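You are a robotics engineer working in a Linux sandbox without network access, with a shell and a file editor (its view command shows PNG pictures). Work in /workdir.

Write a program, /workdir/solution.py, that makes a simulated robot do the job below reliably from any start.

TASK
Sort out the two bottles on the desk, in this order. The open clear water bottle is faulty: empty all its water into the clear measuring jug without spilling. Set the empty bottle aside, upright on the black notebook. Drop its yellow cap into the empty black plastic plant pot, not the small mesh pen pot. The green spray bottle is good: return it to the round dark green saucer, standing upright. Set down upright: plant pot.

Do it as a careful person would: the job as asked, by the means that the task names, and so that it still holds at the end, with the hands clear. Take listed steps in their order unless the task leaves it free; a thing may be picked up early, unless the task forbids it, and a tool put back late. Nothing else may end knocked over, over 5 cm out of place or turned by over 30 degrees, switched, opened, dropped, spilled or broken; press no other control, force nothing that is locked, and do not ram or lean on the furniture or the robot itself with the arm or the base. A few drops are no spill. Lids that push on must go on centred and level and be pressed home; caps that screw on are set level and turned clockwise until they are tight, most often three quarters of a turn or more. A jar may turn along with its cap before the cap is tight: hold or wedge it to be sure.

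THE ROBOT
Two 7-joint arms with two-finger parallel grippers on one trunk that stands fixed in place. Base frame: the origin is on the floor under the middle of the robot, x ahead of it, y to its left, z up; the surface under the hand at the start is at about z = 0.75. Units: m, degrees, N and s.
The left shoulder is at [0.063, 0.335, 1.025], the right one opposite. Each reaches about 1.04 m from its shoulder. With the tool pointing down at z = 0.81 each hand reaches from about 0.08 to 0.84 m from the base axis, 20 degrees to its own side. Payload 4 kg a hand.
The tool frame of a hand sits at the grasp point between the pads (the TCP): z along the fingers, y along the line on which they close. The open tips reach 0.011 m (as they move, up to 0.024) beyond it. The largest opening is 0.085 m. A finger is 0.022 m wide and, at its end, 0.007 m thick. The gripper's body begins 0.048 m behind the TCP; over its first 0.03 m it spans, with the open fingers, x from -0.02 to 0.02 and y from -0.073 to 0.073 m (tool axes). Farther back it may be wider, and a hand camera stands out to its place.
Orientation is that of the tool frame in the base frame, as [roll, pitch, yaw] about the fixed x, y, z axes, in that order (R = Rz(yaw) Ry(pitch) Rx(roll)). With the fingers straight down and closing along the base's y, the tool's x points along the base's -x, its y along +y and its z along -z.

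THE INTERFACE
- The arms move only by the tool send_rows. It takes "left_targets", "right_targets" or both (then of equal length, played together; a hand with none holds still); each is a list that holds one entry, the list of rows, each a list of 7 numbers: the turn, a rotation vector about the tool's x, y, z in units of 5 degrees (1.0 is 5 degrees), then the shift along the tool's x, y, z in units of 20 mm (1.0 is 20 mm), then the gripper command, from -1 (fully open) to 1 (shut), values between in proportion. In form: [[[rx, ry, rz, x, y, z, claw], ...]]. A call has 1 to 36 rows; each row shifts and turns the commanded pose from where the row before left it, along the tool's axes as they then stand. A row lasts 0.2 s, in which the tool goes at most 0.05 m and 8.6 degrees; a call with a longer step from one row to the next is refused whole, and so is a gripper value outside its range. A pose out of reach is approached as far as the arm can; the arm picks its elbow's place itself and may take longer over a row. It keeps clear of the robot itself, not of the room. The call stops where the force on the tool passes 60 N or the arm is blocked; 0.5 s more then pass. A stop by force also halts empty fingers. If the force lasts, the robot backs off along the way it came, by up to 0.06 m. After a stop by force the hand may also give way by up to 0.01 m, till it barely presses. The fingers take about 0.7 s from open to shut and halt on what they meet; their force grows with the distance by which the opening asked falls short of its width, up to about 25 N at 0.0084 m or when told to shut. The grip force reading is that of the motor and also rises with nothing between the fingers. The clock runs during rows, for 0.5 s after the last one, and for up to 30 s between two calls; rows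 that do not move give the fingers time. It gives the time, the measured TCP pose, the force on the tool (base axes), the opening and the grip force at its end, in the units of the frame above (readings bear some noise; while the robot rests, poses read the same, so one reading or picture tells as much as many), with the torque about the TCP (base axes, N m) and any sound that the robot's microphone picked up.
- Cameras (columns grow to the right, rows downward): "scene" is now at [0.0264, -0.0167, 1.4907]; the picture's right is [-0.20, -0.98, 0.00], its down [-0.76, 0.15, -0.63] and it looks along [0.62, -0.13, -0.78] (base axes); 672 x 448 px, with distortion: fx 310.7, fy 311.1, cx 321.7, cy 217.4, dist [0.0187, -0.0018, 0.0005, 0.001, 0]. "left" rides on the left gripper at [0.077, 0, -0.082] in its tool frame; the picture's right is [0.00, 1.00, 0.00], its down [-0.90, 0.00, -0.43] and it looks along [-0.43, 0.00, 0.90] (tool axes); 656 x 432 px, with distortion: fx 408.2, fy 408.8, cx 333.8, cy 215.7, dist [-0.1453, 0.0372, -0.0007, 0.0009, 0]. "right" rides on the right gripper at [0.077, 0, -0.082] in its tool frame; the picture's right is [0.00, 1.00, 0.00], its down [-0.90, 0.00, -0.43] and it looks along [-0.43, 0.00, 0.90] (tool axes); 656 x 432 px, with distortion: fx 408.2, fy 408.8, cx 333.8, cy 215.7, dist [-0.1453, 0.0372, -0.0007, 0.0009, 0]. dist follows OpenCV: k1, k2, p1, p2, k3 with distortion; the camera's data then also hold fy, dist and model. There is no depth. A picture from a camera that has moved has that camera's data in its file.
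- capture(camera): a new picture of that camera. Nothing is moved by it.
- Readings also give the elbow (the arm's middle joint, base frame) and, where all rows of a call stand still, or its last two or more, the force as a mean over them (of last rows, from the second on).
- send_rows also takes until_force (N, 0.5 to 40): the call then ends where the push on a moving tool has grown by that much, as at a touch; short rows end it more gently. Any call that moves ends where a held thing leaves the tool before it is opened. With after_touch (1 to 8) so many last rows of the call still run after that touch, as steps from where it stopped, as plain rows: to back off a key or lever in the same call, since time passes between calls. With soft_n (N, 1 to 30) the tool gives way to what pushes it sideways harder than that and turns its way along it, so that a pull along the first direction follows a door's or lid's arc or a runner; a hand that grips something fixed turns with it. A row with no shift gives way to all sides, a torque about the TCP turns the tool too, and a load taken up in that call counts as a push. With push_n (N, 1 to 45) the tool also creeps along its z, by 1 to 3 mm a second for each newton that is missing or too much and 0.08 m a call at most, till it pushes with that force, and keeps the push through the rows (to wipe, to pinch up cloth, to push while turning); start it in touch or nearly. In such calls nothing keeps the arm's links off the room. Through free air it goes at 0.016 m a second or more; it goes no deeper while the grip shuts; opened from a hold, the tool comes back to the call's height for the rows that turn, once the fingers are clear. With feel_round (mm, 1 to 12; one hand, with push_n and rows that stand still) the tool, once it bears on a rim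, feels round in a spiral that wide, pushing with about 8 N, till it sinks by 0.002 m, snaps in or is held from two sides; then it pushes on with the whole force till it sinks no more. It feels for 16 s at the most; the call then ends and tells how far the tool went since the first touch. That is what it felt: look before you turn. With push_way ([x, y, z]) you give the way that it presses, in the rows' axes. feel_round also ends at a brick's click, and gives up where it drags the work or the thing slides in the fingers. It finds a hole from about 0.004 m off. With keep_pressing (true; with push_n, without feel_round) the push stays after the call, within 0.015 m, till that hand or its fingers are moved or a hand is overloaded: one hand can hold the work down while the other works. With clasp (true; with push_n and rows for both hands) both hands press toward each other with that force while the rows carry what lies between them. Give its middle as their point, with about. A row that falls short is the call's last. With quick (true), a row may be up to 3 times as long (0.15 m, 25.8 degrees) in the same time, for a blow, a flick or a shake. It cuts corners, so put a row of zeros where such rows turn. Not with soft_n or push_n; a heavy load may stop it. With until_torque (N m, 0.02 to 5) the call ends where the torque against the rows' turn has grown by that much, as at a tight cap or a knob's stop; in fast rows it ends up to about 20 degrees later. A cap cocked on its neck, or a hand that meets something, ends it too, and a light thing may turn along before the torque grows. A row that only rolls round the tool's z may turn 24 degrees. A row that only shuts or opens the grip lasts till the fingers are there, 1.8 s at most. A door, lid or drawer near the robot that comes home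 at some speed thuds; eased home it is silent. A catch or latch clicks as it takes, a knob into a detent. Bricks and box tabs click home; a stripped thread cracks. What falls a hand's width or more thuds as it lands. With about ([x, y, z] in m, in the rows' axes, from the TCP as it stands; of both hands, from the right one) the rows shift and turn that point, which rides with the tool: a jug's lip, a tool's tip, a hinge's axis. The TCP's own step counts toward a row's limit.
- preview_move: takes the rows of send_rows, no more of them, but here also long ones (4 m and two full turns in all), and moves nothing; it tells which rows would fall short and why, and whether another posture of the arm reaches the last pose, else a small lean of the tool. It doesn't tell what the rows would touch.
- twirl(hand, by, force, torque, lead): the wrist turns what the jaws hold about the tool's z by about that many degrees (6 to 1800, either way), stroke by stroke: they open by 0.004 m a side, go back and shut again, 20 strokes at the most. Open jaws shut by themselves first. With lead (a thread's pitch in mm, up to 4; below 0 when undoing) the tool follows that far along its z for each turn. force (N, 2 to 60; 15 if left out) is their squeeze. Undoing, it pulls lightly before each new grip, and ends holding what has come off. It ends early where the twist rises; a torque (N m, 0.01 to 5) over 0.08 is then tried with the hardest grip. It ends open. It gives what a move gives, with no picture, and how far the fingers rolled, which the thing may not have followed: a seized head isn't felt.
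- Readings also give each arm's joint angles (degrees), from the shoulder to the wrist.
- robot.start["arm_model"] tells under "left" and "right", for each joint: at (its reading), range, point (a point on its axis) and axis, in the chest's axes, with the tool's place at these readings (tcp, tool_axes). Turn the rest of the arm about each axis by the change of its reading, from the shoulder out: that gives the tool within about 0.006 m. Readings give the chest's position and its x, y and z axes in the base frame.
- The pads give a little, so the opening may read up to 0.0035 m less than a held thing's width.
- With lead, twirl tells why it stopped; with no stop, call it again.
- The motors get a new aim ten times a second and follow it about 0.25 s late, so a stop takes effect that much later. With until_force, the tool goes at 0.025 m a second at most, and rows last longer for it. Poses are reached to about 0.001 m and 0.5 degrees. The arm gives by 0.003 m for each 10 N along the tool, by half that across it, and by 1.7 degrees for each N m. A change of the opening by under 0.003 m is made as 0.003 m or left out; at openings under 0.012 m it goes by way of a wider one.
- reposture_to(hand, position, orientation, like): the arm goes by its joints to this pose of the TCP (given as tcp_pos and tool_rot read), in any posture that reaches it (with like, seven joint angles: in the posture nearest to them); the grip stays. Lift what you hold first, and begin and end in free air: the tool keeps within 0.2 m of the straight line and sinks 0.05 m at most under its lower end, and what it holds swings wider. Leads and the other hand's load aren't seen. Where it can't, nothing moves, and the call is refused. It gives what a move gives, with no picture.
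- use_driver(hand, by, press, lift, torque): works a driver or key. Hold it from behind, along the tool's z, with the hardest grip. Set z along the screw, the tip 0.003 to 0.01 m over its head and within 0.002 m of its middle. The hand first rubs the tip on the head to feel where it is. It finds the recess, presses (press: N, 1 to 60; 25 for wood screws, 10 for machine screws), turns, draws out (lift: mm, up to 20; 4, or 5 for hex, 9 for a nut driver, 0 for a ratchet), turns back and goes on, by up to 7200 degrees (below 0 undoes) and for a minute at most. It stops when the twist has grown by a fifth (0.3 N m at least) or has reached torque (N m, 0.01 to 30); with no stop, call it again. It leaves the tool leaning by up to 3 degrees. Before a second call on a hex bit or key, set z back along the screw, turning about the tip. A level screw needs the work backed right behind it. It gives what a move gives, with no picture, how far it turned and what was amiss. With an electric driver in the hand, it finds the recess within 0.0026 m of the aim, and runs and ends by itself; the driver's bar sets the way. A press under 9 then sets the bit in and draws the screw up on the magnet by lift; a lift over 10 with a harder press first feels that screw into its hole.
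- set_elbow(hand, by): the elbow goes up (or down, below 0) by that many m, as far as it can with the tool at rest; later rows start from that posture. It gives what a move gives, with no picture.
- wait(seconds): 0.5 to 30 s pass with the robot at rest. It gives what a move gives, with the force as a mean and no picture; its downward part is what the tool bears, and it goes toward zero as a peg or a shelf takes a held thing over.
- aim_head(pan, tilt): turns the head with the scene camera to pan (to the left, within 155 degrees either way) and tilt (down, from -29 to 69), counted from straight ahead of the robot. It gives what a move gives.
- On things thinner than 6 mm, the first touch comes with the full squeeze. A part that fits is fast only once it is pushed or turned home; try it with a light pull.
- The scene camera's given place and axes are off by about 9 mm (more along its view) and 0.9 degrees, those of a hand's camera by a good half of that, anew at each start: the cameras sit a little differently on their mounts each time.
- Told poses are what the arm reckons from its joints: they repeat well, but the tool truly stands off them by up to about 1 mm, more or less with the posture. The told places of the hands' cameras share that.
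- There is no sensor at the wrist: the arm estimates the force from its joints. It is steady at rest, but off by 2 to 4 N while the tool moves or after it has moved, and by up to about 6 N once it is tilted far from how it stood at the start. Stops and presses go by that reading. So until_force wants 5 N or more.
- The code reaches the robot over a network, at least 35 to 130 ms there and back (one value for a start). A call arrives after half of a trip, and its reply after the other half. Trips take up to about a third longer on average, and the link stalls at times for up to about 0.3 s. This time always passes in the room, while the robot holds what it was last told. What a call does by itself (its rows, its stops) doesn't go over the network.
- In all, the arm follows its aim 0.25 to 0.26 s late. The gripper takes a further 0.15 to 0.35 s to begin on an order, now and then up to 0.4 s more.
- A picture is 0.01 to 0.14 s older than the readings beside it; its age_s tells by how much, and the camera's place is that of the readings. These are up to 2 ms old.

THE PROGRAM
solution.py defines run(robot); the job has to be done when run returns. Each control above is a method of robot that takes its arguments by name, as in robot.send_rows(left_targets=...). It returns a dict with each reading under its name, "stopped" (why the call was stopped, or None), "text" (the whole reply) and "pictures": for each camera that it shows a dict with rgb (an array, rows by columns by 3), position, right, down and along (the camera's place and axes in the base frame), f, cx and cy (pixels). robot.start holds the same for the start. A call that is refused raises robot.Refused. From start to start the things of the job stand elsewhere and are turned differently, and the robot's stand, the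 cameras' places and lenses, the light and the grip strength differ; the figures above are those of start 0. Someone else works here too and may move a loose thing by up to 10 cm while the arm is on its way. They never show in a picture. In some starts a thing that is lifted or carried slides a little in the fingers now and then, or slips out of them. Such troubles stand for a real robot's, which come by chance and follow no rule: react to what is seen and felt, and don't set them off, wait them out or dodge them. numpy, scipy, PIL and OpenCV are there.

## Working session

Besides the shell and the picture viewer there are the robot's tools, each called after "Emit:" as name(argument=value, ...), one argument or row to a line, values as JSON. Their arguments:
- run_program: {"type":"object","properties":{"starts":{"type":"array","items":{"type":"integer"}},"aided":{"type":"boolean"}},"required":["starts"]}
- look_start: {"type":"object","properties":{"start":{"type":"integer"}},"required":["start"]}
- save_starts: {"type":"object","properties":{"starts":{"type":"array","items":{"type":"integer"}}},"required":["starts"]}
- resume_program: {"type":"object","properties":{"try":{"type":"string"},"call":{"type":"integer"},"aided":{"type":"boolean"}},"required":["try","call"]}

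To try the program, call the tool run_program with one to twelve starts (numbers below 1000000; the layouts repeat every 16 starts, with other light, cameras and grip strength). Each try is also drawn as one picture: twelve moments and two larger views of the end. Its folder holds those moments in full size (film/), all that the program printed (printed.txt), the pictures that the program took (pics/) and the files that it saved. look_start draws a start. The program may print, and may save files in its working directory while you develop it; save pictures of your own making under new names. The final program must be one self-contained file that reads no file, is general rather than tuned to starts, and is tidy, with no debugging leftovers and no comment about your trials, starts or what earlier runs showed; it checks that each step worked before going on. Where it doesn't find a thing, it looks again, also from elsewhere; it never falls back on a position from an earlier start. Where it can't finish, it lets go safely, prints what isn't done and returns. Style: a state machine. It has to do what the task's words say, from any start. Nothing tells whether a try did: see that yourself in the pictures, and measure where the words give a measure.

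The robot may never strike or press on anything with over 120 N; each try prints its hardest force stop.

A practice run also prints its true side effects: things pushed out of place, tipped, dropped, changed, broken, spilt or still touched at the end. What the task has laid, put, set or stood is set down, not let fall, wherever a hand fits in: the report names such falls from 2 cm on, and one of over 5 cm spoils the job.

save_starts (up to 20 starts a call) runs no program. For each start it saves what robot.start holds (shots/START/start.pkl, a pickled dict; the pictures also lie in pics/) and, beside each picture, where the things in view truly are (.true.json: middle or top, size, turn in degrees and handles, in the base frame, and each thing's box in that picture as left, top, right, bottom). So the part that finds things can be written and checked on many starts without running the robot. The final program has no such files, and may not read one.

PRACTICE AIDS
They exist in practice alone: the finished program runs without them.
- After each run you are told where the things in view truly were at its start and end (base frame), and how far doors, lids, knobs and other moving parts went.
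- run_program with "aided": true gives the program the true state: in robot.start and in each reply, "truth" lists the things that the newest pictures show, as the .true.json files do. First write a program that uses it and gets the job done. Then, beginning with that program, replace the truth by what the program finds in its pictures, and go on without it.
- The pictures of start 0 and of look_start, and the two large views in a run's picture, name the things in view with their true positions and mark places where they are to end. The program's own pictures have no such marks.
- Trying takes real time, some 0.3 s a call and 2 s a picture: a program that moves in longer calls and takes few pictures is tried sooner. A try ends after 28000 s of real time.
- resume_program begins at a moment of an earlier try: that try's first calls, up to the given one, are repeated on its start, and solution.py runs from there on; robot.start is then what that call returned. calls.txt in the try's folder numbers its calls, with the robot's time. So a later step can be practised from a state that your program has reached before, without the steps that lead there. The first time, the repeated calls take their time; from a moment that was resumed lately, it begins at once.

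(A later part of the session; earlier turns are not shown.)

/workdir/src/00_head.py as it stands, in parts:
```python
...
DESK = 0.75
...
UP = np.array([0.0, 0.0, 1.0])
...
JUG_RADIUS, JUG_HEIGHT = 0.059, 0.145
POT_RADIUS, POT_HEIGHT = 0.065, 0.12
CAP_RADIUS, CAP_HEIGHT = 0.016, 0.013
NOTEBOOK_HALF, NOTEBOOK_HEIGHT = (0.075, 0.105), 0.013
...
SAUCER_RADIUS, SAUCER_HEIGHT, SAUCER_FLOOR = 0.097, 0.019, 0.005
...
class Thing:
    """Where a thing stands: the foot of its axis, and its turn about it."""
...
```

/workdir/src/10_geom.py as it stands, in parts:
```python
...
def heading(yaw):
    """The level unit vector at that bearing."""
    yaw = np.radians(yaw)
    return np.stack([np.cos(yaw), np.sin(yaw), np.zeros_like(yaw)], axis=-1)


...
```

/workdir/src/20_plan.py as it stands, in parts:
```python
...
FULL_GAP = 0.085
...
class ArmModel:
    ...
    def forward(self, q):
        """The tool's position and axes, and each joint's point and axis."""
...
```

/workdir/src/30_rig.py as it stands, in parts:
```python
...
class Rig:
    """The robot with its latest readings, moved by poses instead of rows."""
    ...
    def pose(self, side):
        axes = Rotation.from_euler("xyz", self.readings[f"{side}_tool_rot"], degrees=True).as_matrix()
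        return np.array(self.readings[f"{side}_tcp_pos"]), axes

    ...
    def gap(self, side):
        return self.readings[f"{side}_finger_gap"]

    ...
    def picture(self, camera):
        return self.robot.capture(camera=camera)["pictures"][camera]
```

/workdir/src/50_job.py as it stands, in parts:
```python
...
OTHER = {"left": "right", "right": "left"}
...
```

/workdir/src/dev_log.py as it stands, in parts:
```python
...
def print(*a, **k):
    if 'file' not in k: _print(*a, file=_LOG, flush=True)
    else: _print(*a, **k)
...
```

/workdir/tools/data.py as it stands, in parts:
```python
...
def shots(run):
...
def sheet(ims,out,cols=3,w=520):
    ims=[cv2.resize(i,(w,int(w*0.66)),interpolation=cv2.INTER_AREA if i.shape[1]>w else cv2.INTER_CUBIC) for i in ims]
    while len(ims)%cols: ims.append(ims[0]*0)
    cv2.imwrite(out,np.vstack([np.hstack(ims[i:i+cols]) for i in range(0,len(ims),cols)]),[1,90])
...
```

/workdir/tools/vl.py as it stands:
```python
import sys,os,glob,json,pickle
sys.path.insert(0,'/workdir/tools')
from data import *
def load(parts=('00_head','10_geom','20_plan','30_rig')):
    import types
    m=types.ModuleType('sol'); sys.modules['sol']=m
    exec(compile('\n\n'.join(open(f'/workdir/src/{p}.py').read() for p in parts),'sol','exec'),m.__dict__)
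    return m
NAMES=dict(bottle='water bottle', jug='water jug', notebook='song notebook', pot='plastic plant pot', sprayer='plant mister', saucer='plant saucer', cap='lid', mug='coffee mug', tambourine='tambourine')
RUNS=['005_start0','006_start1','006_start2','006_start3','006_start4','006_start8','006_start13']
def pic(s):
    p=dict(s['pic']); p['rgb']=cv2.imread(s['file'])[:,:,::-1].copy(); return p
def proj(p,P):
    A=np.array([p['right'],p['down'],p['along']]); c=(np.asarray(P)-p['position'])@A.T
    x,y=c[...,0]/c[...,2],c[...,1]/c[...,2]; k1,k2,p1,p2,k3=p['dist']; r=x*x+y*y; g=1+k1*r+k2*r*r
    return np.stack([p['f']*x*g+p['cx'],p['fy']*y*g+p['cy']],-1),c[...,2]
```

```bash
cd /workdir && sed -i "s/mug='coffee mug'/mug='mug'/" tools/vl.py && cat > tools/col.py <<'EOF'
import sys; sys.path.insert(0,'tools')
from vl import *
np.set_printoptions(precision=2,suppress=True,linewidth=200)
hd=lambda y:np.array([np.cos(np.radians(y)),np.sin(np.radians(y)),0])
S={}
seen=set()
for r in RUNS:
    D=shots(r)
    for s in D['shots']:
        if s['camera']=='scene' and s['state']!='survey': continue
        p=pic(s); h,w=p['rgb'].shape[:2]
        T={t['name']:t for t in s['truth']}
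        im=cv2.GaussianBlur(p['rgb'],(0,0),0.8).astype(float)+4
        def add(tag,P,rad,pick=None):
            uv,z=proj(p,np.array([P]))
            if z[0]<0.05: return
            u,v=uv[0]; k=max(1,int(rad*p['f']/z[0]))
            if not(k<u<w-k-1 and k<v<h*(1 if s['camera']=='scene' else .6)): return
            c=im[int(v)-k:int(v)+k+1,int(u)-k:int(u)+k+1].reshape(-1,3)
            f=np.c_[np.log(c[:,0]/c[:,1]),np.log(c[:,2]/c[:,1]),np.log(c[:,1]/85)]
            if pick:
                o=np.argsort(-pick(f)); f=f[o[:max(1,len(o)//12)]]
            S.setdefault(tag,[]).append(np.median(f,0))
        def foot(n,off=0):
            t=T.get(NAMES[n])
            if not t or t['tilt']>3: return None
            return np.array([*t['centre'][:2],t['foot_top_z'][0]])+off*hd(t['yaw'])
        Z=np.array([0,0,1.])
        if (f:=foot('cap')) is not None: add('cap',f+.012*Z,.02,lambda f:f[:,2]-f[:,1]-f[:,0])
        if (f:=foot('bottle')) is not None:
            add('ring',f+.198*Z,.02,lambda f:f[:,2]-f[:,1]-f[:,0]); add('labelw',f+.09*Z,.03,lambda f:f[:,2]);  add('labelg',f+.08*Z,.03,lambda f:-f[:,0])
        if (f:=foot('sprayer',.0095)) is not None:
            add('sgreen',f+.11*Z,.02,lambda f:-f[:,0]); add('sgreen_m',f+.11*Z,.005); add('sorange',f+.17*Z,.018,lambda f:f[:,0]);add('swhite',f+.21*Z,.012,lambda f:f[:,2]+f[:,1]);add('swhite_m',f+.21*Z,.005)
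        if (f:=foot('pot')) is not None: add('pot',f+.08*Z,.03);add('pot_hi',f+.08*Z,.03,lambda f:f[:,2])
        if (f:=foot('notebook')) is not None: add('notebook',f+.013*Z,.03)
        if (f:=foot('saucer')) is not None: add('saucer',f+.01*Z,.04)
        if (f:=foot('jug',-.0165)) is not None: add('jug',f+.07*Z,.03)
        if (f:=foot('mug')) is not None: add('mug',f+.04*Z,.03,lambda f:f[:,1])
        if (f:=foot('tambourine')) is not None: add('tamb',f+.045*Z,.03)
        for n in ('mug','tambourine','computer mouse','harmonica'):
            if n in T and n not in seen: seen.add(n); print(T[n])
for k,v in S.items():
    v=np.array(v); print('%-9s'%k,len(v),*[np.percentile(v[:,i],[3,15,50,85,97]) for i in range(3)])
EOF
python3 tools/col.py
```

```text
{'name': 'mug', 'centre': [0.76, 0.07, 0.797], 'size': [0.116, 0.078, 0.095], 'yaw': -60.0, 'tilt': 0, 'foot_top_z': [0.75, 0.845], 'handles': [[0.787, 0.024, 0.805]]}
{'name': 'harmonica', 'centre': [0.7, -0.05, 0.76], 'size': [0.102, 0.028, 0.021], 'yaw': -75.0, 'tilt': 0, 'foot_top_z': [0.75, 0.771]}
{'name': 'computer mouse', 'centre': [0.75, 0.5, 0.769], 'size': [0.063, 0.112, 0.038], 'yaw': -82.0, 'tilt': 0, 'foot_top_z': [0.75, 0.788]}
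{'name': 'tambourine', 'centre': [0.755, -0.54, 0.774], 'size': [0.206, 0.205, 0.048], 'yaw': -90.0, 'tilt': 0, 'foot_top_z': [0.75, 0.798]}
cap       76 [0.03 0.06 0.19 0.28 0.34] [-1.73 -1.42 -0.79 -0.26 -0.16] [-1.11 -0.49  0.62  0.85  0.93]
ring      41 [0.15 0.19 0.24 0.29 0.31] [-1.64 -1.39 -0.9  -0.75 -0.65] [0.31 0.36 0.46 0.6  0.68]
labelw    45 [-0.01  0.02  0.06  0.11  0.13] [-0.26 -0.25 -0.19 -0.12 -0.1 ] [0.38 0.6  0.77 0.9  1.  ]
labelg    48 [-0.62 -0.56 -0.19 -0.05  0.03] [-1.04 -0.93 -0.61 -0.36 -0.17] [-0.38 -0.22  0.02  0.23  0.71]
sgreen    52 [-0.74 -0.7  -0.65 -0.34  0.05] [-0.95 -0.9  -0.83 -0.75 -0.2 ] [-0.22 -0.06  0.18  0.3   0.79]
sgreen_m  60 [-0.68 -0.65 -0.5   0.08  0.54] [-2.69 -0.88 -0.76 -0.22 -0.18] [-0.07  0.1   0.23  0.7   0.86]
sorange   42 [0.22 0.25 0.56 0.59 0.63] [-2.58 -2.33 -1.87 -0.58 -0.49] [-0.46 -0.24  0.06  0.28  0.41]
swhite    36 [0.   0.01 0.05 0.09 0.09] [-0.21 -0.18 -0.17 -0.13 -0.09] [0.69 0.83 0.91 1.02 1.07]
swhite_m  36 [0.01 0.02 0.07 0.11 0.21] [-0.32 -0.22 -0.19 -0.16 -0.12] [0.5  0.63 0.82 0.92 1.  ]
pot       75 [0.   0.03 0.13 0.17 0.2 ] [-0.33 -0.32 -0.26 -0.18 -0.13] [-1.73 -1.61 -1.35 -1.01 -0.78]
pot_hi    75 [0.   0.03 0.09 0.15 0.32] [-1.36 -0.33 -0.22 -0.15 -0.09] [-1.22 -1.04 -0.81  0.19  0.59]
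notebook  74 [-0.01  0.02  0.08  0.12  0.14] [-0.29 -0.22 -0.19 -0.13 -0.04] [-0.43 -0.32 -0.21  0.02  0.35]
saucer    40 [-0.16 -0.13 -0.05  0.03  0.09] [-0.65 -0.58 -0.54 -0.35 -0.23] [-0.74 -0.66 -0.55 -0.09  0.67]
jug       51 [0.06 0.1  0.15 0.19 0.22] [-0.34 -0.32 -0.28 -0.25 -0.2 ] [-0.15 -0.07  0.12  0.2   0.3 ]
mug       20 [-0.76 -0.74 -0.63 -0.02  0.09] [-0.13  0.11  0.46  0.51  0.54] [-0.6  -0.49 -0.37 -0.19  0.2 ]
tamb      6 [0.05 0.06 0.1  0.1  0.1 ] [-0.32 -0.32 -0.29 -0.28 -0.28] [0.7  0.72 0.86 0.92 0.93]
```

```bash
cd /workdir && cat > src/40_vision.py <<'EOF'
# ---------------------------------------------------------------- seeing

def lathe(*profile, sides=16):
    """The corners of a round body from its profile: height and half widths along x (and y)."""
    round_ = heading(np.arange(sides) * 360 / sides)
    return np.vstack([round_ * (ring[1], ring[-1], 0) + ring[0] * UP for ring in profile])


def block(xs, ys, zs):
    return np.array([(x, y, z) for x in xs for y in ys for z in zs])


def ramp(value, zero, one):
    return np.clip((value - zero) / (one - zero), 0, 1)


@dataclass
class Part:
    """A convex piece of a thing, and the tone that it shows."""
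    tone: str
    corners: np.ndarray
    weight: float = 1.0
    solid: float = 0.5          # the share of its filling in the score; the rest is its outline


LOOKS = {
    "bottle": [Part("yellow", lathe((0.195, 0.0152), (0.2, 0.0152)), solid=0.1),
               Part("label", lathe((0.06, 0.0325), (0.113, 0.0325)))],
    "jug": [Part("veil", lathe((0, 0.046), (JUG_HEIGHT, JUG_RADIUS)), solid=0.3)],
    "notebook": [Part("grey", block((-0.076, 0.076), (-0.105, 0.105), (0, NOTEBOOK_HEIGHT)))],
    "cap": [Part("yellow", lathe((0, CAP_RADIUS), (CAP_HEIGHT, CAP_RADIUS - 0.001)))],
    "pot": [Part("black", lathe((0, 0.048), (POT_HEIGHT, POT_RADIUS)))],
    "sprayer": [Part("label", lathe((0, 0.036, 0.022), (0.015, 0.04, 0.025), (0.08, 0.04, 0.025), (0.135, 0.016))),
                Part("green", lathe((0.09, 0.036, 0.024), (0.14, 0.014), (0.16, 0.013))),
                Part("orange", lathe((0.162, 0.0155), (0.181, 0.0155)), 0.5),
                Part("white", block((-0.045, 0.038), (-0.012, 0.012), (0.195, 0.224))),
                Part("orange", block((-0.059, -0.046), (-0.008, 0.008), (0.203, 0.219)), 0.5)],
    "saucer": [Part("moss", lathe((0, 0.085), (SAUCER_HEIGHT, SAUCER_RADIUS), sides=24))],
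    "mug": [Part("blue", lathe((0, 0.038), (0.085, 0.039)))],
    "tambourine": [Part("white", lathe((0.045, 0.098), (0.048, 0.098), sides=24))],
}

DESK_AREA = np.array([[0.38, -0.72], [0.98, 0.64]])


def desk_grid(step, area=DESK_AREA):
    x, y = np.meshgrid(*(np.arange(low, high, step) for low, high in area.T))
    return np.column_stack([x.ravel(), y.ravel(), np.full(x.size, DESK)])


class View:
    """A picture with its camera, split into tones, and what hides parts of it."""

    DIRECTIONS = heading(np.arange(24) * 15.0 + 4)[:, :2]
    SPOTS = 32

    def __init__(self, picture):
        self.position = np.array(picture["position"], float)
        self.axes = np.array([picture["right"], picture["down"], picture["along"]], float)
        self.focal = np.array([picture["f"], picture.get("fy", picture["f"])])
        self.centre = np.array([picture["cx"], picture["cy"]])
        self.lens = picture.get("dist", [0.0] * 5)
        self.size = np.array(picture["rgb"].shape[1::-1])
        self.cover = np.full(self.size[::-1], np.inf, np.float32)     # depth of what stands in the way
        self.tones = self._tones(picture["rgb"])

    def project(self, points):
        """Pixels and depths of points."""
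        local = (points - self.position) @ self.axes.T
        depth = np.maximum(local[..., 2], 1e-3)
        x, y = local[..., 0] / depth, local[..., 1] / depth
        k1, k2, p1, p2, k3 = self.lens
        square = np.minimum(x * x + y * y, 2.0)
        swell = 1 + square * (k1 + square * (k2 + square * k3)) + 2 * (p1 * y + p2 * x)
        return np.stack([x * swell + p2 * square, y * swell + p1 * square], axis=-1) * self.focal + self.centre, depth

    def _tones(self, rgb):
        """How much each pixel is of each tone, judged against the desk's wood."""
        red, green, blue = cv2.split(np.log(cv2.GaussianBlur(rgb.astype(np.float32), (0, 0), 0.7) + 4))
        red, blue = red - green, blue - green
        warmth = 0.57 * (red - 0.08) - 0.82 * (blue + 0.19)
        verdure = -0.82 * (red - 0.08) - 0.57 * (blue + 0.19)
        pixels = self.project(desk_grid(0.01, DESK_AREA + [[0.08, 0.1], [-0.1, 0]]))[0]
        columns, rows = pixels[self._inside(pixels)].astype(int).T
        samples = np.column_stack([channel[rows, columns] for channel in (warmth, verdure, green)])
        wood = samples[(np.abs(samples[:, :2] - (0.33, 0)) < (0.23, 0.12)).all(axis=1) & (samples[:, 2] > 3.8)]
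        wood = np.median(wood, axis=0) if len(wood) > 20 else (0.3, 0.0, 4.48)
        light, verdure = green - wood[2], verdure - wood[1]
        pale = ramp(cv2.GaussianBlur(wood[0] - warmth, (0, 0), 0.8), 0, wood[0] + 0.03)
        plain = ramp(np.abs(verdure), 0.2, 0.1)
        tones = {"yellow": [ramp(blue, -0.55, -0.85), ramp(light, 0, 0.3), ramp(red, 0.5, 0.38), ramp(red, -0.15, 0)],
                 "orange": [ramp(blue, -0.75, -1.15), ramp(red, 0.33, 0.48)],
                 "green": [ramp(red, 0.0, -0.3), ramp(blue, -0.2, -0.4), ramp(light, -1.0, -0.7)],
                 "white": [ramp(light, 0.2, 0.5), ramp(blue, -0.52, -0.36)],
                 "blue": [ramp(blue, 0.0, 0.25), ramp(red, -0.1, -0.3)],
                 "black": [ramp(light, -0.35, -0.8), ramp(pale, -0.4, 0.2), ramp(verdure, 0.28, 0.18)],
                 "moss": [ramp(verdure, 0.07, 0.2), ramp(light, 0.25, 0), ramp(red, -0.5, -0.3), ramp(blue, 0, -0.1)],
                 "grey": [ramp(pale, 0.25, 0.75), ramp(light, 0.6, 0.35), ramp(light, -1.1, -0.8), plain],
                 "veil": [pale, ramp(light, 0.8, 0.55), ramp(light, -0.45, -0.2), plain],
                 "metal": [pale, plain]}
        tones = {name: np.min(limits, axis=0).astype(np.float32) for name, limits in tones.items()}
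        tones["label"] = np.maximum(tones["white"], tones["green"])
        return tones

    def _inside(self, pixels):
        return ((pixels >= 0) & (pixels <= self.size - 1)).all(axis=-1)

    def _sample(self, image, pixels, smooth=cv2.INTER_LINEAR):
        grid = np.clip(pixels, -9, 9999).astype(np.float32).reshape(len(pixels), -1, 2)
        return cv2.remap(image, grid, None, smooth, borderMode=cv2.BORDER_CONSTANT).reshape(pixels.shape[:-1])

    def hide(self, corners):
        """Marks what lies behind a convex body as hidden."""
        pixels, depth = self.project(corners)
        if depth.min() > 0.01:
            mask = cv2.fillConvexPoly(np.zeros(self.cover.shape, np.uint8), cv2.convexHull(pixels.astype(np.int32)), 1)
            self.cover[mask > 0] = np.minimum(self.cover[mask > 0], depth.mean())

    def outline(self, pixels):
        """Evenly spaced spots on the hull of each set of pixels, and the outward normals there."""
        corners = np.take_along_axis(pixels, (pixels @ self.DIRECTIONS.T).argmax(axis=1)[..., None], axis=1)
        edges = np.roll(corners, -1, axis=1) - corners
        lengths = np.linalg.norm(edges, axis=2) + 1e-9
        ends = np.cumsum(lengths, axis=1)
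        marks = ends[:, -1:] * (np.arange(self.SPOTS) + 0.5) / self.SPOTS
        pick = np.arange(len(pixels))[:, None], (ends[:, None] < marks[..., None]).sum(axis=2)
        along = edges[pick] / lengths[pick][..., None]
        spots = corners[pick] + along * (marks - ends[pick] + lengths[pick])[..., None]
        return spots, along[..., ::-1] * (1, -1)

    def match(self, part, feet, axes):
        """For each pose of a part: how well the picture bears it out, and how much of it is in sight."""
        pixels, depth = self.project(feet[:, None] + part.corners @ np.swapaxes(axes, 1, 2))
        ahead, depth = depth.min(axis=1, keepdims=True) > 0.02, depth.mean(axis=1, keepdims=True)
        spots, normals = self.outline(pixels)
        middle = spots.mean(axis=1, keepdims=True)
        step = normals * np.maximum(1.4, 0.002 * self.focal[0] / depth)[..., None]
        within = middle + (spots - middle) * np.resize((0.85, 0.45, 0.7, 0.2), self.SPOTS)[:, None]
        tone = self.tones[part.tone]
        edge = np.clip(2 * (self._sample(tone, spots - step) - self._sample(tone, spots + step)), -1, 1)
        seen_edge, seen_within = (ahead & (self._sample(self.cover, at, cv2.INTER_NEAREST) > depth)
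                                  for at in (spots + step, within))
        evidence = (1 - part.solid) * edge * seen_edge + part.solid * self._sample(tone, within) * seen_within
        return evidence.mean(axis=1), ((1 - part.solid) * seen_edge + part.solid * seen_within).mean(axis=1)


def likeness(parts, views, feet, axes):
    """How well the views show a thing at each pose, 1 being perfectly."""
    total = 0.0
    for part in parts:
        evidence, seen = np.sum([view.match(part, feet, axes) for view in views], axis=0)
        total = total + part.weight * evidence / np.maximum(seen, 0.6)
    return total / sum(part.weight for part in parts)


def climb(rate, guesses, spread, rounds=10, brood=160):
    """The best-rated parameters near the guesses, by breeding ever closer variations."""
    random = np.random.default_rng(0)
    scores = rate(guesses)
    for number in range(rounds):
        best = np.argsort(-scores)[:max(2, 24 >> number // 2)]
        guesses, scores = guesses[best], scores[best]
        young = np.resize(guesses, (brood, len(spread))) + random.normal(size=(brood, len(spread))) * spread * 0.72 ** number
        guesses, scores = np.vstack([guesses, young]), np.concatenate([scores, rate(young)])
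    return guesses[scores.argmax()], float(scores.max())
EOF
cat > tools/maps.py <<'EOF'
import sys; sys.path.insert(0,'tools')
from vl import *
m=load(('00_head','10_geom','20_plan','30_rig','40_vision'))
ims=[]
for spec in sys.argv[1].split('+'):
    run,ns=spec.split(':'); D=shots(run)
    for k in map(int,ns.split(',')):
        p=pic(D['shots'][k]); v=m.View(p); T=v.tones
        col=dict(yellow=(0,255,255),orange=(0,110,255),green=(0,255,0),white=(255,255,255),blue=(255,0,0),black=(130,0,130),moss=(0,110,0))
        o=sum(T[n][...,None]*np.array(c) for n,c in col.items()).clip(0,255).astype(np.uint8)
        ims+=[o,np.dstack([T['grey'],T['veil'],T['veil']]).__mul__(255).astype(np.uint8)]
sheet(ims,'view/b.jpg',4,490)
EOF
python3 tools/maps.py 006_start1:0,2,6+006_start8:0,1,2+006_start4:6,9
```

```text
(no output)
```

View /workdir/view/b.jpg

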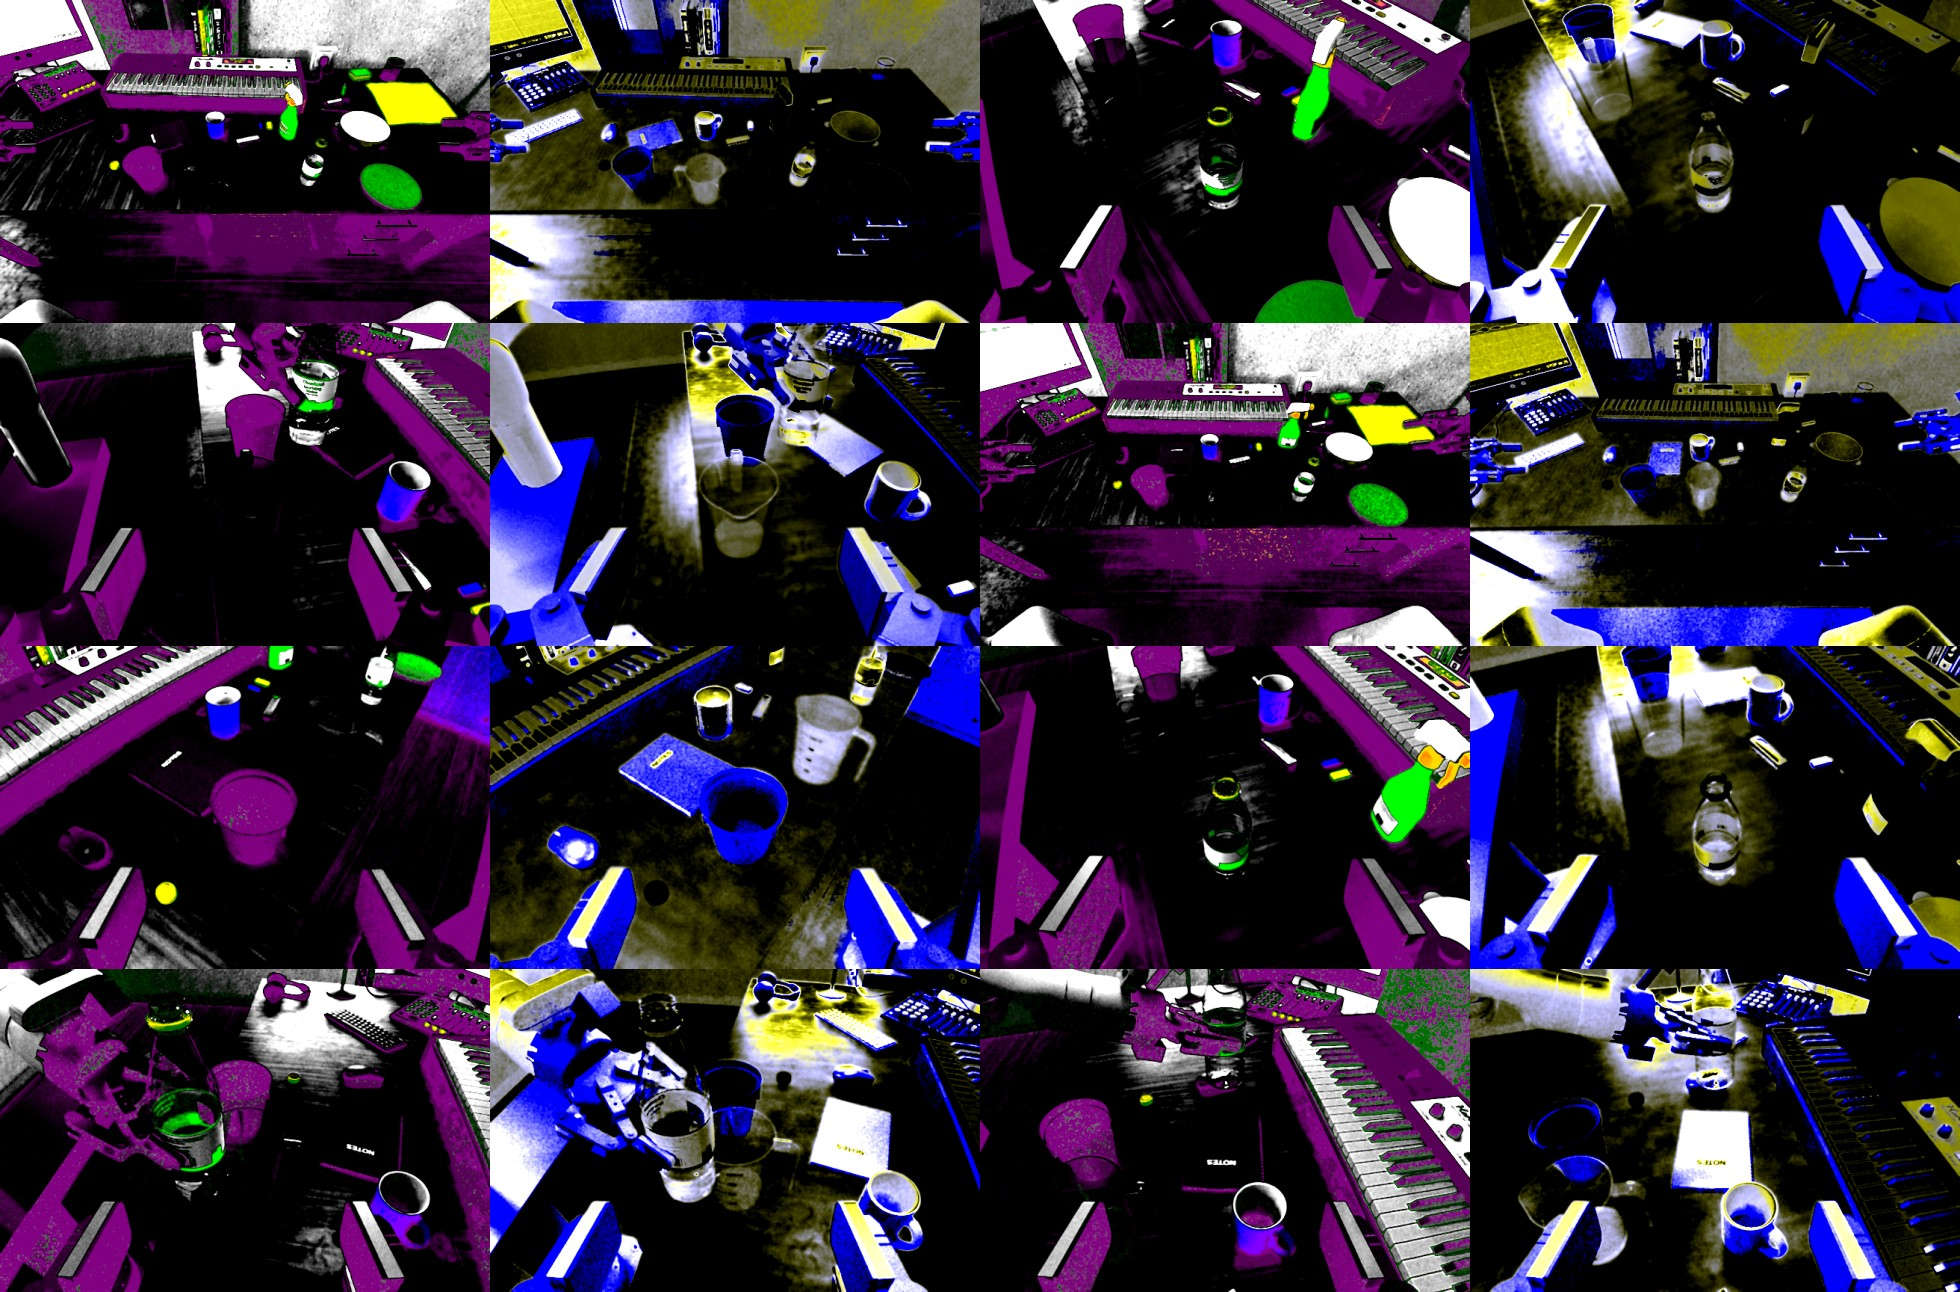

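```bash
cd /workdir && python3 - <<'EOF'
s=open('src/40_vision.py').read()
s=s.replace('''ramp(pale, -0.4, 0.2), ramp(verdure, 0.28, 0.18)]''','''ramp(warmth - wood[0], 0.12, -0.05), ramp(verdure, 0.28, 0.18)]''')
s=s.replace('''        tones["label"] = np.maximum(tones["white"], tones["green"])
''','''        tones["label"] = np.maximum(tones["paper"], tones["green"])
''').replace('''                 "blue": [''','''                 "paper": [ramp(light, 0.0, 0.4), ramp(pale, 0.2, 0.6)],
                 "blue": [''')
a=s.index('    def hide(self'); b=s.index('    def outline(self')
s=s[:a]+'''    def hide(self, bodies):
        """Marks what lies behind these convex bodies as hidden, and nothing else."""
        self.cover[:] = np.inf
        for pixels, depth in sorted(map(self.project, bodies), key=lambda body: -body[1].mean()):
            if (depth > 0.02).sum() > 2:
                cv2.fillConvexPoly(self.cover, cv2.convexHull(pixels[depth > 0.02].astype(np.int32)), float(depth.mean()))

'''+s[b:]
a=s.index('        within = middle'); b=s.index('def likeness')
s=s[:a]+'''        within = middle + (spots - middle) * np.resize((0.85, 0.45, 0.7, 0.2), self.SPOTS)[:, None]
        places = np.stack([spots - step, spots + step, within, spots + 0.2 * (spots - middle) + 2 * step], axis=1)
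        inner, outer, filling, halo = np.moveaxis(self._sample(self.tones[part.tone], places), 1, 0)
        seen = ahead & (self._sample(self.cover, places, cv2.INTER_NEAREST)[:, 1:] > depth[..., None]).all(axis=1)
        evidence = (1 - part.solid) * np.clip(2 * (inner - outer), -1, 1) + part.solid * (filling - halo)
        return (evidence * seen).mean(axis=1), seen.mean(axis=1)


'''+s[b:]
s+='''

def hand_bodies(gap):
    """The gripper as convex bodies in the tool frame: both pads first."""
    tip = 0.024 - 0.013 * (gap / FULL_GAP) ** 2
    pad = block((-0.011, 0.011), (gap / 2, gap / 2 + 0.0072), (tip - 0.0375, tip))
    finger = np.vstack([block((-0.012, 0.012), (gap / 2, gap / 2 + 0.014), (tip - 0.02,)),
                        block((-0.019, 0.019), (gap / 2 - 0.004, gap / 2 + 0.034), (tip - 0.06,)),
                        block((-0.019, 0.019), (0.005, 0.05 + gap / 6), (-0.08,))])
    return [pad, pad * (1, -1, 1), finger, finger * (1, -1, 1),
            lathe((-0.055, 0.02, 0.04), (-0.1, 0.045), (-0.25, 0.045), sides=8),
            block((0.04, 0.1), (-0.03, 0.03), (-0.17, -0.085))]


BALL = lathe((-0.9, 0.45), (0, 1.05), (0.9, 0.45), sides=6)


def robot_bodies(rig, camera):
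    """What of the robot may stand in that camera's way."""
    bodies = []
    for side in OTHER:
        position, axes = rig.pose(side)
        bodies += [position + body @ axes.T for body in hand_bodies(rig.gap(side))[:4 if side == camera else None]]
        if side != camera:
            joints = rig.arms[side].forward(rig.joints(side)[None])[2][0]
            ends = [*joints[1::2], position - 0.2 * axes[:, 2]]
            bodies += [np.vstack([start + 0.05 * BALL, end + 0.05 * BALL]) for start, end in zip(ends, ends[1:])]
    return bodies


def upright(guesses, level):
    """Feet and axes for guesses of x, y and yaw."""
    return (np.column_stack([guesses[:, :2], np.full(len(guesses), level)]),
            Rotation.from_rotvec(guesses[:, 2:] * UP, degrees=True).as_matrix())


def find_upright(name, views, area=DESK_AREA, level=DESK):
    parts = LOOKS[name]
    rate = lambda guesses, parts=parts: likeness(parts, views, *upright(guesses, level))
    guesses = desk_grid(0.012, area) * (1, 1, 0)
    if name in ("notebook", "sprayer"):
        best = guesses[np.argsort(-rate(guesses, parts[:3]))[:60]]
        guesses = np.vstack([best + (0, 0, yaw) for yaw in range(0, 360, 20)])
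    guess, score = climb(rate, guesses, np.array([0.007, 0.007, 12]))
    return Thing(np.array([*guess[:2], level]), guess[2], score)
'''
open('src/40_vision.py','w').write(s)
EOF
cat > tools/ev.py <<'EOF'
import sys,time; sys.path.insert(0,'tools')
from vl import *
m=load(('00_head','10_geom','20_plan','30_rig','40_vision')); m.OTHER={"left":"right","right":"left"}
np.set_printoptions(precision=2,suppress=True,linewidth=200)
class R:
    def __init__(s,D): s.start=D['start']
def mkrig(D,s):
    rig=m.Rig(R(D)); rig.readings=s['readings']; return rig
def true(T,n):
    t=T.get(NAMES[n])
    if not t: return None
    return m.Thing(np.array([*t['centre'][:2],t['foot_top_z'][0]])+{'jug':-0.0165,'sprayer':0.0095,'mug':-0.019}.get(n,0)*m.heading(t['yaw']),t['yaw'])
def view(D,s):
    v=m.View(pic(s)); v.hide(m.robot_bodies(mkrig(D,s),s['camera'])); return v
if __name__=='__main__':
    ks=list(map(int,sys.argv[1].split(','))); names=sys.argv[2].split(',')
    t0=time.time()
    for k in ks:
        rows={n:[] for n in names}
        for r in RUNS[1:]:
            D=shots(r)
            if k>=len(D['shots']): continue
            s=D['shots'][k]; v=view(D,s); T={t['name']:t for t in s['truth']}
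            for n in names:
                t=true(T,n); f=m.find_upright(n,[v])
                if t is None: rows[n].append('   absent %.2f'%f.score); continue
                d=1000*(f.foot-t.foot)
                y=''
                if n=='sprayer': y=' y%+d'%((f.yaw-t.yaw+180)%360-180)
                if n=='notebook': y=' y%+d'%((f.yaw-t.yaw+90)%180-90)
                rows[n].append('%+4d %+4d %.2f%s'%(d[0],d[1],f.score,y))
        for n in names: print(k,s['camera'][:1],'%-9s'%n[:9],' | '.join(rows[n]))
    print(time.time()-t0)
EOF
python3 tools/ev.py 0,1,2 bottle,jug,notebook,cap,pot,sprayer,saucer,mug,tambourine
```

```text
0 s bottle     -13   +0 0.62 |  -16   -6 0.59 |  +22  -13 0.61 | +252 -178 0.57 |  +11  -14 0.72 | +310 -304 0.55
0 s jug        -11   +0 0.36 |  -14  -10 0.35 |  +25   -9 0.41 |   +0   +0 0.47 |   +7  -11 0.41 | +190  -62 0.40
0 s notebook   -15   -4 0.70 y-1 |  -22  -15 0.93 y+0 |  +32   +4 0.95 y+1 |   -2   -3 0.96 y-1 |   +3  -18 0.87 y+0 |  +26  +15 0.98 y+1
0 s cap        -14   -7 0.96 | +205 -625 0.76 |  +31  +13 0.91 |   +4   +4 0.94 |   +3  -15 0.93 | +260 -624 0.88
0 s pot        -15   -8 0.93 |  -13  -11 0.97 |  +15   +0 0.98 |   -5   -2 0.99 |   +3  -15 0.94 |  +13  +19 0.99
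0 s sprayer    -20   +3 0.64 y-179 |  -21   +0 0.64 y-6 |  +27  -20 0.73 y+15 |   -8   -6 0.59 y+175 |  +11  -14 0.76 y+3 |  +18   -8 0.71 y+1
0 s saucer     -15   +0 1.00 |  -20   -1 1.00 |  +13  -20 0.96 |  -14   -6 1.00 |   +9  -15 0.99 |  +10   -4 0.88
0 s mug          absent 0.62 |    absent 0.63 |    absent 0.70 |    absent 0.70 |    absent 0.60 |    absent 0.68
0 s tambourin    absent 1.00 |    absent 0.88 |    absent 1.00 |    absent 1.00 |    absent 1.00 |    absent 1.00
1 l bottle      -2   +0 0.45 |   +0   +0 0.46 |   +7  -15 0.37 |   +1  -18 0.80 | +249  +95 0.47 |  +12  +21 0.70
1 l jug         -2   +2 0.47 |   +0   +0 0.50 |   +6   -8 0.44 |   +8  -15 0.49 |   -5  +10 0.60 |   +9   +9 0.58
1 l notebook    +3   -3 0.61 y+0 |   -2   -4 0.77 y+0 |  +10   +0 0.95 y+0 |   +0   -2 0.99 y+0 |   -9   +2 0.84 y+0 |  +10   +9 0.82 y+0
1 l cap       +226 -630 0.52 |   +0   -3 1.00 |   +8   +0 1.00 |   +0   -2 1.00 |   +0   +3 1.00 |   +8   +5 1.00
1 l pot         -6   +3 0.77 |   -1   +2 0.77 |   +2   +0 0.90 |   +0   -4 0.87 |   -4  +10 0.79 |   +8   +5 0.69
1 l sprayer    -16  +21 0.33 y+173 | -182 +104 0.19 y+162 |  -17  +48 0.25 y+161 |   -3   +7 0.30 y+26 |  -13  +23 0.21 y+160 |  -17  +92 0.29 y-171
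1 l saucer      -7   +3 0.82 |   -4   +0 0.54 |   +2  -11 0.97 |   +3  -18 0.62 |   -7  +32 0.78 |  +11  +16 0.93
1 l mug          absent 0.69 |    absent 0.70 |    absent 0.76 |    absent 0.77 |    absent 0.73 |    absent 0.70
1 l tambourin    absent 0.37 |    absent 0.36 |    absent 0.50 |    absent 0.33 |    absent 0.37 |    absent 0.30
2 r bottle     -94 +497 0.30 |   +8   -5 0.48 |   +0   +4 0.65 | +295 -455 0.31 |   +2   +6 0.43 |   -5  +16 0.50
2 r jug       +277 +183 0.36 |  -28 +459 0.38 | +269 +279 0.31 | +169 +124 0.35 |  -60 +277 0.31 | +172 +156 0.32
2 r notebook    +9   +1 0.64 y+0 |   +3  -11 0.65 y+0 |  +26   +0 0.69 y+0 |  -17   +4 0.75 y+1 |  +27  +11 0.56 y+0 |   -2  +22 0.66 y+1
2 r cap       +226 -609 0.29 | +237 -629 0.59 | +303 -549 0.28 | -152 -191 0.24 | +236 -617 0.54 | +222 -611 0.56
2 r pot         +1   +1 0.70 |  +14   +0 0.71 |   +0   +7 0.94 |  -18  -10 0.66 |   +7  +14 0.76 |   -4  +32 0.94
2 r sprayer     +0   +3 0.59 y-177 |   +4   -4 0.59 y-5 |   -2   +4 0.59 y+3 |  -10   +0 0.52 y+3 |   +8   +0 0.60 y+28 |   -8   +5 0.61 y-2
2 r saucer     +40  +36 0.22 | +259 +131 0.20 |   -1   +4 0.78 |   -8   -1 1.00 | +422 +251 0.19 |   -7   +4 0.97
2 r mug          absent 0.61 |    absent 0.59 |    absent 0.56 |    absent 0.69 |    absent 0.72 |    absent 0.66
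2 r tambourin    absent 0.62 |    absent 0.52 |    absent 0.56 |    absent 0.55 |    absent 0.32 |    absent 0.52
26.372807264328003
```

```bash
cd /workdir && cat > tools/crop.py <<'EOF'
import sys; sys.path.insert(0,'tools')
from ev import *
def crop(p,c,half,size=240):
    uv,z=proj(p,np.array([c])); k=half*p['f']/z[0]
    M=np.array([[size/2/k,0,size/2-uv[0,0]*size/2/k],[0,size/2/k,size/2-uv[0,1]*size/2/k]])
    return M
if __name__=='__main__':
    name=sys.argv[1]; ks=list(map(int,sys.argv[2].split(','))); half=float(sys.argv[3]); zc=float(sys.argv[4]); tone=sys.argv[5] if len(sys.argv)>5 else None
    rows=[]
    for k in ks:
        row=[];row2=[]
        for r in RUNS[1:]:
            D=shots(r)
            s=D['shots'][min(k,len(D['shots'])-1)]; p=pic(s); t=true({t['name']:t for t in s['truth']},name)
            if t is None: row.append(np.zeros((240,240,3),np.uint8)); row2.append(row[-1]); continue
            M=crop(p,t.foot+[0,0,zc],half)
            row.append(cv2.warpAffine(p['rgb'][:,:,::-1].copy(),M,(240,240),flags=cv2.INTER_CUBIC))
            if tone: row2.append(cv2.cvtColor((cv2.warpAffine(m.View(p).tones[tone],M,(240,240)).clip(0,1)*255).astype(np.uint8),8))
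        rows.append(np.hstack(row))
        if tone: rows.append(np.hstack(row2))
    cv2.imwrite('view/b.jpg',np.vstack(rows),[1,92])
EOF
python3 tools/crop.py jug 0,6,7,3 0.13 0.08
```

```text
(no output)
```

View /workdir/view/b.jpg

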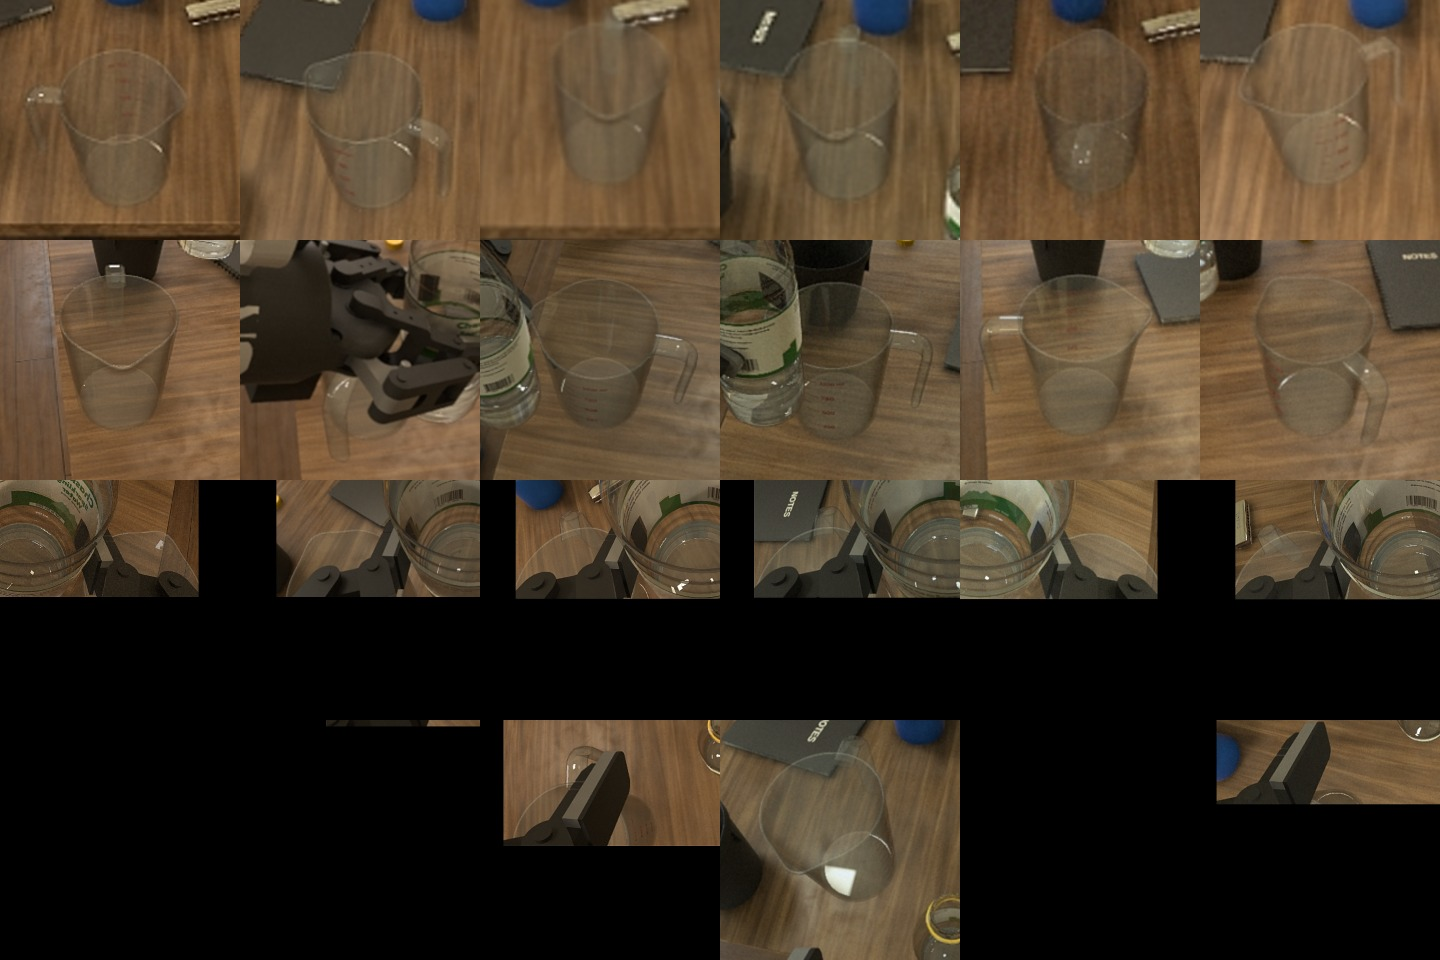

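```bash
cd /workdir && python3 - <<'EOF'
s=open('src/40_vision.py').read()
s=s.replace('''the rest is its outline
''','''the rest is its outline
    contrast: float = 0.5       # the step of tone that makes a full outline
    line: bool = False          # the outline is a line, not a step
''')
s=s.replace('''    "jug": [Part("veil", lathe((0, 0.046), (JUG_HEIGHT, JUG_RADIUS)), solid=0.3)],''',
'''    "jug": [Part("glass", lathe((0, 0.046), (JUG_HEIGHT, JUG_RADIUS), sides=24), solid=0.3, contrast=0.08),
            Part("glass", lathe((0.003, 0.046), sides=24), 0.6, solid=0.2, contrast=0.08),
            Part("glass", lathe((JUG_HEIGHT - 0.001, JUG_RADIUS - 0.001), sides=24), 0.6, solid=0, contrast=0.06, line=True)],''')
s=s.replace('''                 "veil": [pale, ramp(light, 0.8, 0.55), ramp(light, -0.45, -0.2), plain],
''','''                 "glass": [ramp(cv2.GaussianBlur(warmth, (0, 0), 0.8), 0.8, -0.2) * 3],
''')
a=s.index('        places = np.stack'); b=s.index('        return (evidence * seen)')
s=s[:a]+'''        places = np.stack([spots, spots - step, spots + step, within, spots + 0.2 * (spots - middle) + 2 * step], axis=1)
        on, inner, outer, filling, halo = np.moveaxis(self._sample(self.tones[part.tone], places), 1, 0)
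        seen = ahead & (self._sample(self.cover, places, cv2.INTER_NEAREST)[:, 2:] > depth[..., None]).all(axis=1)
        edge, fill = (on - np.maximum(inner, outer) * 0.5 - np.minimum(inner, outer) * 0.5 if part.line else inner - outer) / part.contrast, (filling - halo) / (2 * part.contrast)
        resp = lambda d: np.clip(d, -1, 1) * np.interp(np.abs(d), (4, 8), (1, 0.2))
        evidence = (1 - part.solid) * resp(edge) + part.solid * resp(fill)
'''+s[b:]
s=s.replace('SPOTS = 32','SPOTS = 40').replace("np.maximum(1.4, 0.002","np.maximum(1.8, 0.002")
open('src/40_vision.py','w').write(s)
EOF
cat > tools/evj.py <<'EOF'
import sys; sys.path.insert(0,'tools')
from ev import *
name=sys.argv[1]
for k in map(int,sys.argv[2].split(',')):
    row=[]
    for r in RUNS[1:]:
        D=shots(r)
        if k>=len(D['shots']): continue
        s=D['shots'][k]; v=view(D,s); t=true({t['name']:t for t in s['truth']},name)
        if t is None: row.append('absent'); continue
        f=m.find_upright(name,[v],np.array([t.foot[:2]-.03,t.foot[:2]+.04]))
        g=m.desk_grid(0.012)*(1,1,0); g=g[np.linalg.norm(g[:,:2]-f.foot[:2],axis=1)>0.05]
        rate=lambda G:np.where(np.linalg.norm(G[:,:2]-f.foot[:2],axis=1)>0.04,m.likeness(m.LOOKS[name],[v],*m.upright(G,m.DESK)),-1)
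        b,sc=m.climb(rate,g,np.array([.007,.007,12]))
        parts=[m.likeness([p],[v],*m.upright(np.array([[*f.foot[:2],f.yaw]]),m.DESK))[0] for p in m.LOOKS[name]]
        d=1000*(f.foot-t.foot)
        row.append('%+3d %+3d %.2f (%s) F%.2f'%(d[0],d[1],f.score,' '.join('%d'%(10*x) for x in parts),sc))
    print(k,s['camera'][0],' | '.join(row))
EOF
python3 tools/evj.py jug 0,1,2,6
```

```text
0 s -12  -2 0.87 (8 8 9) F0.55 | -15  -9 0.79 (7 8 7) F0.49 | +26 -11 0.70 (8 7 3) F0.63 |  -1  -3 0.69 (6 8 5) F0.61 |  +0 -10 0.77 (8 7 6) F0.50 | +23  +2 0.57 (6 7 2) F0.67
1 l  -4  +4 0.63 (7 2 8) F0.47 |  -1  +4 0.68 (8 3 7) F0.51 |  +8  -9 0.55 (6 6 2) F0.52 |  +7 -16 0.46 (6 4 2) F0.47 |  -5 +12 0.65 (8 2 7) F0.52 |  +8 +11 0.69 (8 2 7) F0.37
2 r  +0  +9 0.40 (2 9 1) F0.45 |  +7 -13 0.53 (4 6 4) F0.43 |  +0  +3 0.59 (5 7 4) F0.43 |  +0 +31 0.37 (4 4 1) F0.47 |  +3 +14 0.49 (4 8 2) F0.55 |  +2  +3 0.29 (3 4 0) F0.52
6 r  +0  +9 0.65 (4 8 6) F0.42 |  -5 -37 0.26 (2 5 0) F0.35 |  -1  +1 0.71 (5 9 8) F0.44 |  -5  -5 0.50 (3 5 7) F0.43 |  -3  +7 0.55 (5 8 3) F0.44 |  -6  +4 0.56 (5 8 3) F0.48
```

```bash
cd /workdir && cat > tools/geo.py <<'EOF'
import sys; sys.path.insert(0,'tools')
from ev import *
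def cases(name,ks,runs=None):
    out=[]
    for r in runs or RUNS[1:]:
        D=shots(r)
        for k in ks:
            if k>=len(D['shots']): continue
            s=D['shots'][k]; t=true({t['name']:t for t in s['truth']},name)
            if t is not None: out.append((view(D,s),t))
    return out
def best(parts,v,t,free=.012):
    g=np.array([[t.foot[0]+a,t.foot[1]+b,t.yaw] for a in np.linspace(-free,free,9) for b in np.linspace(-free,free,9)])
    return m.climb(lambda G:m.likeness(parts,[v],*m.upright(G,t.foot[2])),g,np.array([.002,.002,3]),rounds=5,brood=60)
if __name__=='__main__':
    C=cases('jug',[0,1,2,6]); P=m.Part; L=m.lathe
    sc=lambda parts:np.mean([best(parts,v,t,.02)[1] for v,t in C])
    for r in (.042,.045,.047,.049,.051,.053): print('base',r,round(sc([P('glass',L((.003,r),sides=24),solid=.2,contrast=.08)]),3))
    for r in (.054,.056,.058,.06,.062): print('rim',r,round(sc([P('glass',L((.144,r),sides=24),solid=0,contrast=.06,line=True)]),3))
    for r0,r1 in ((.046,.059),(.048,.059),(.05,.059),(.048,.061),(.05,.061),(.048,.057)): print('sil',r0,r1,round(sc([P('glass',L((0,r0),(.145,r1),sides=24),solid=.3,contrast=.08)]),3))
EOF
python3 tools/geo.py
```

```text
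base 0.042 0.704
base 0.045 0.76
base 0.047 0.809
base 0.049 0.83
base 0.051 0.808
base 0.053 0.787
rim 0.054 0.371
rim 0.056 0.42
rim 0.058 0.571
rim 0.06 0.604
rim 0.062 0.465
sil 0.046 0.059 0.646
sil 0.048 0.059 0.653
sil 0.05 0.059 0.647
sil 0.048 0.061 0.637
sil 0.05 0.061 0.641
sil 0.048 0.057 0.658
```

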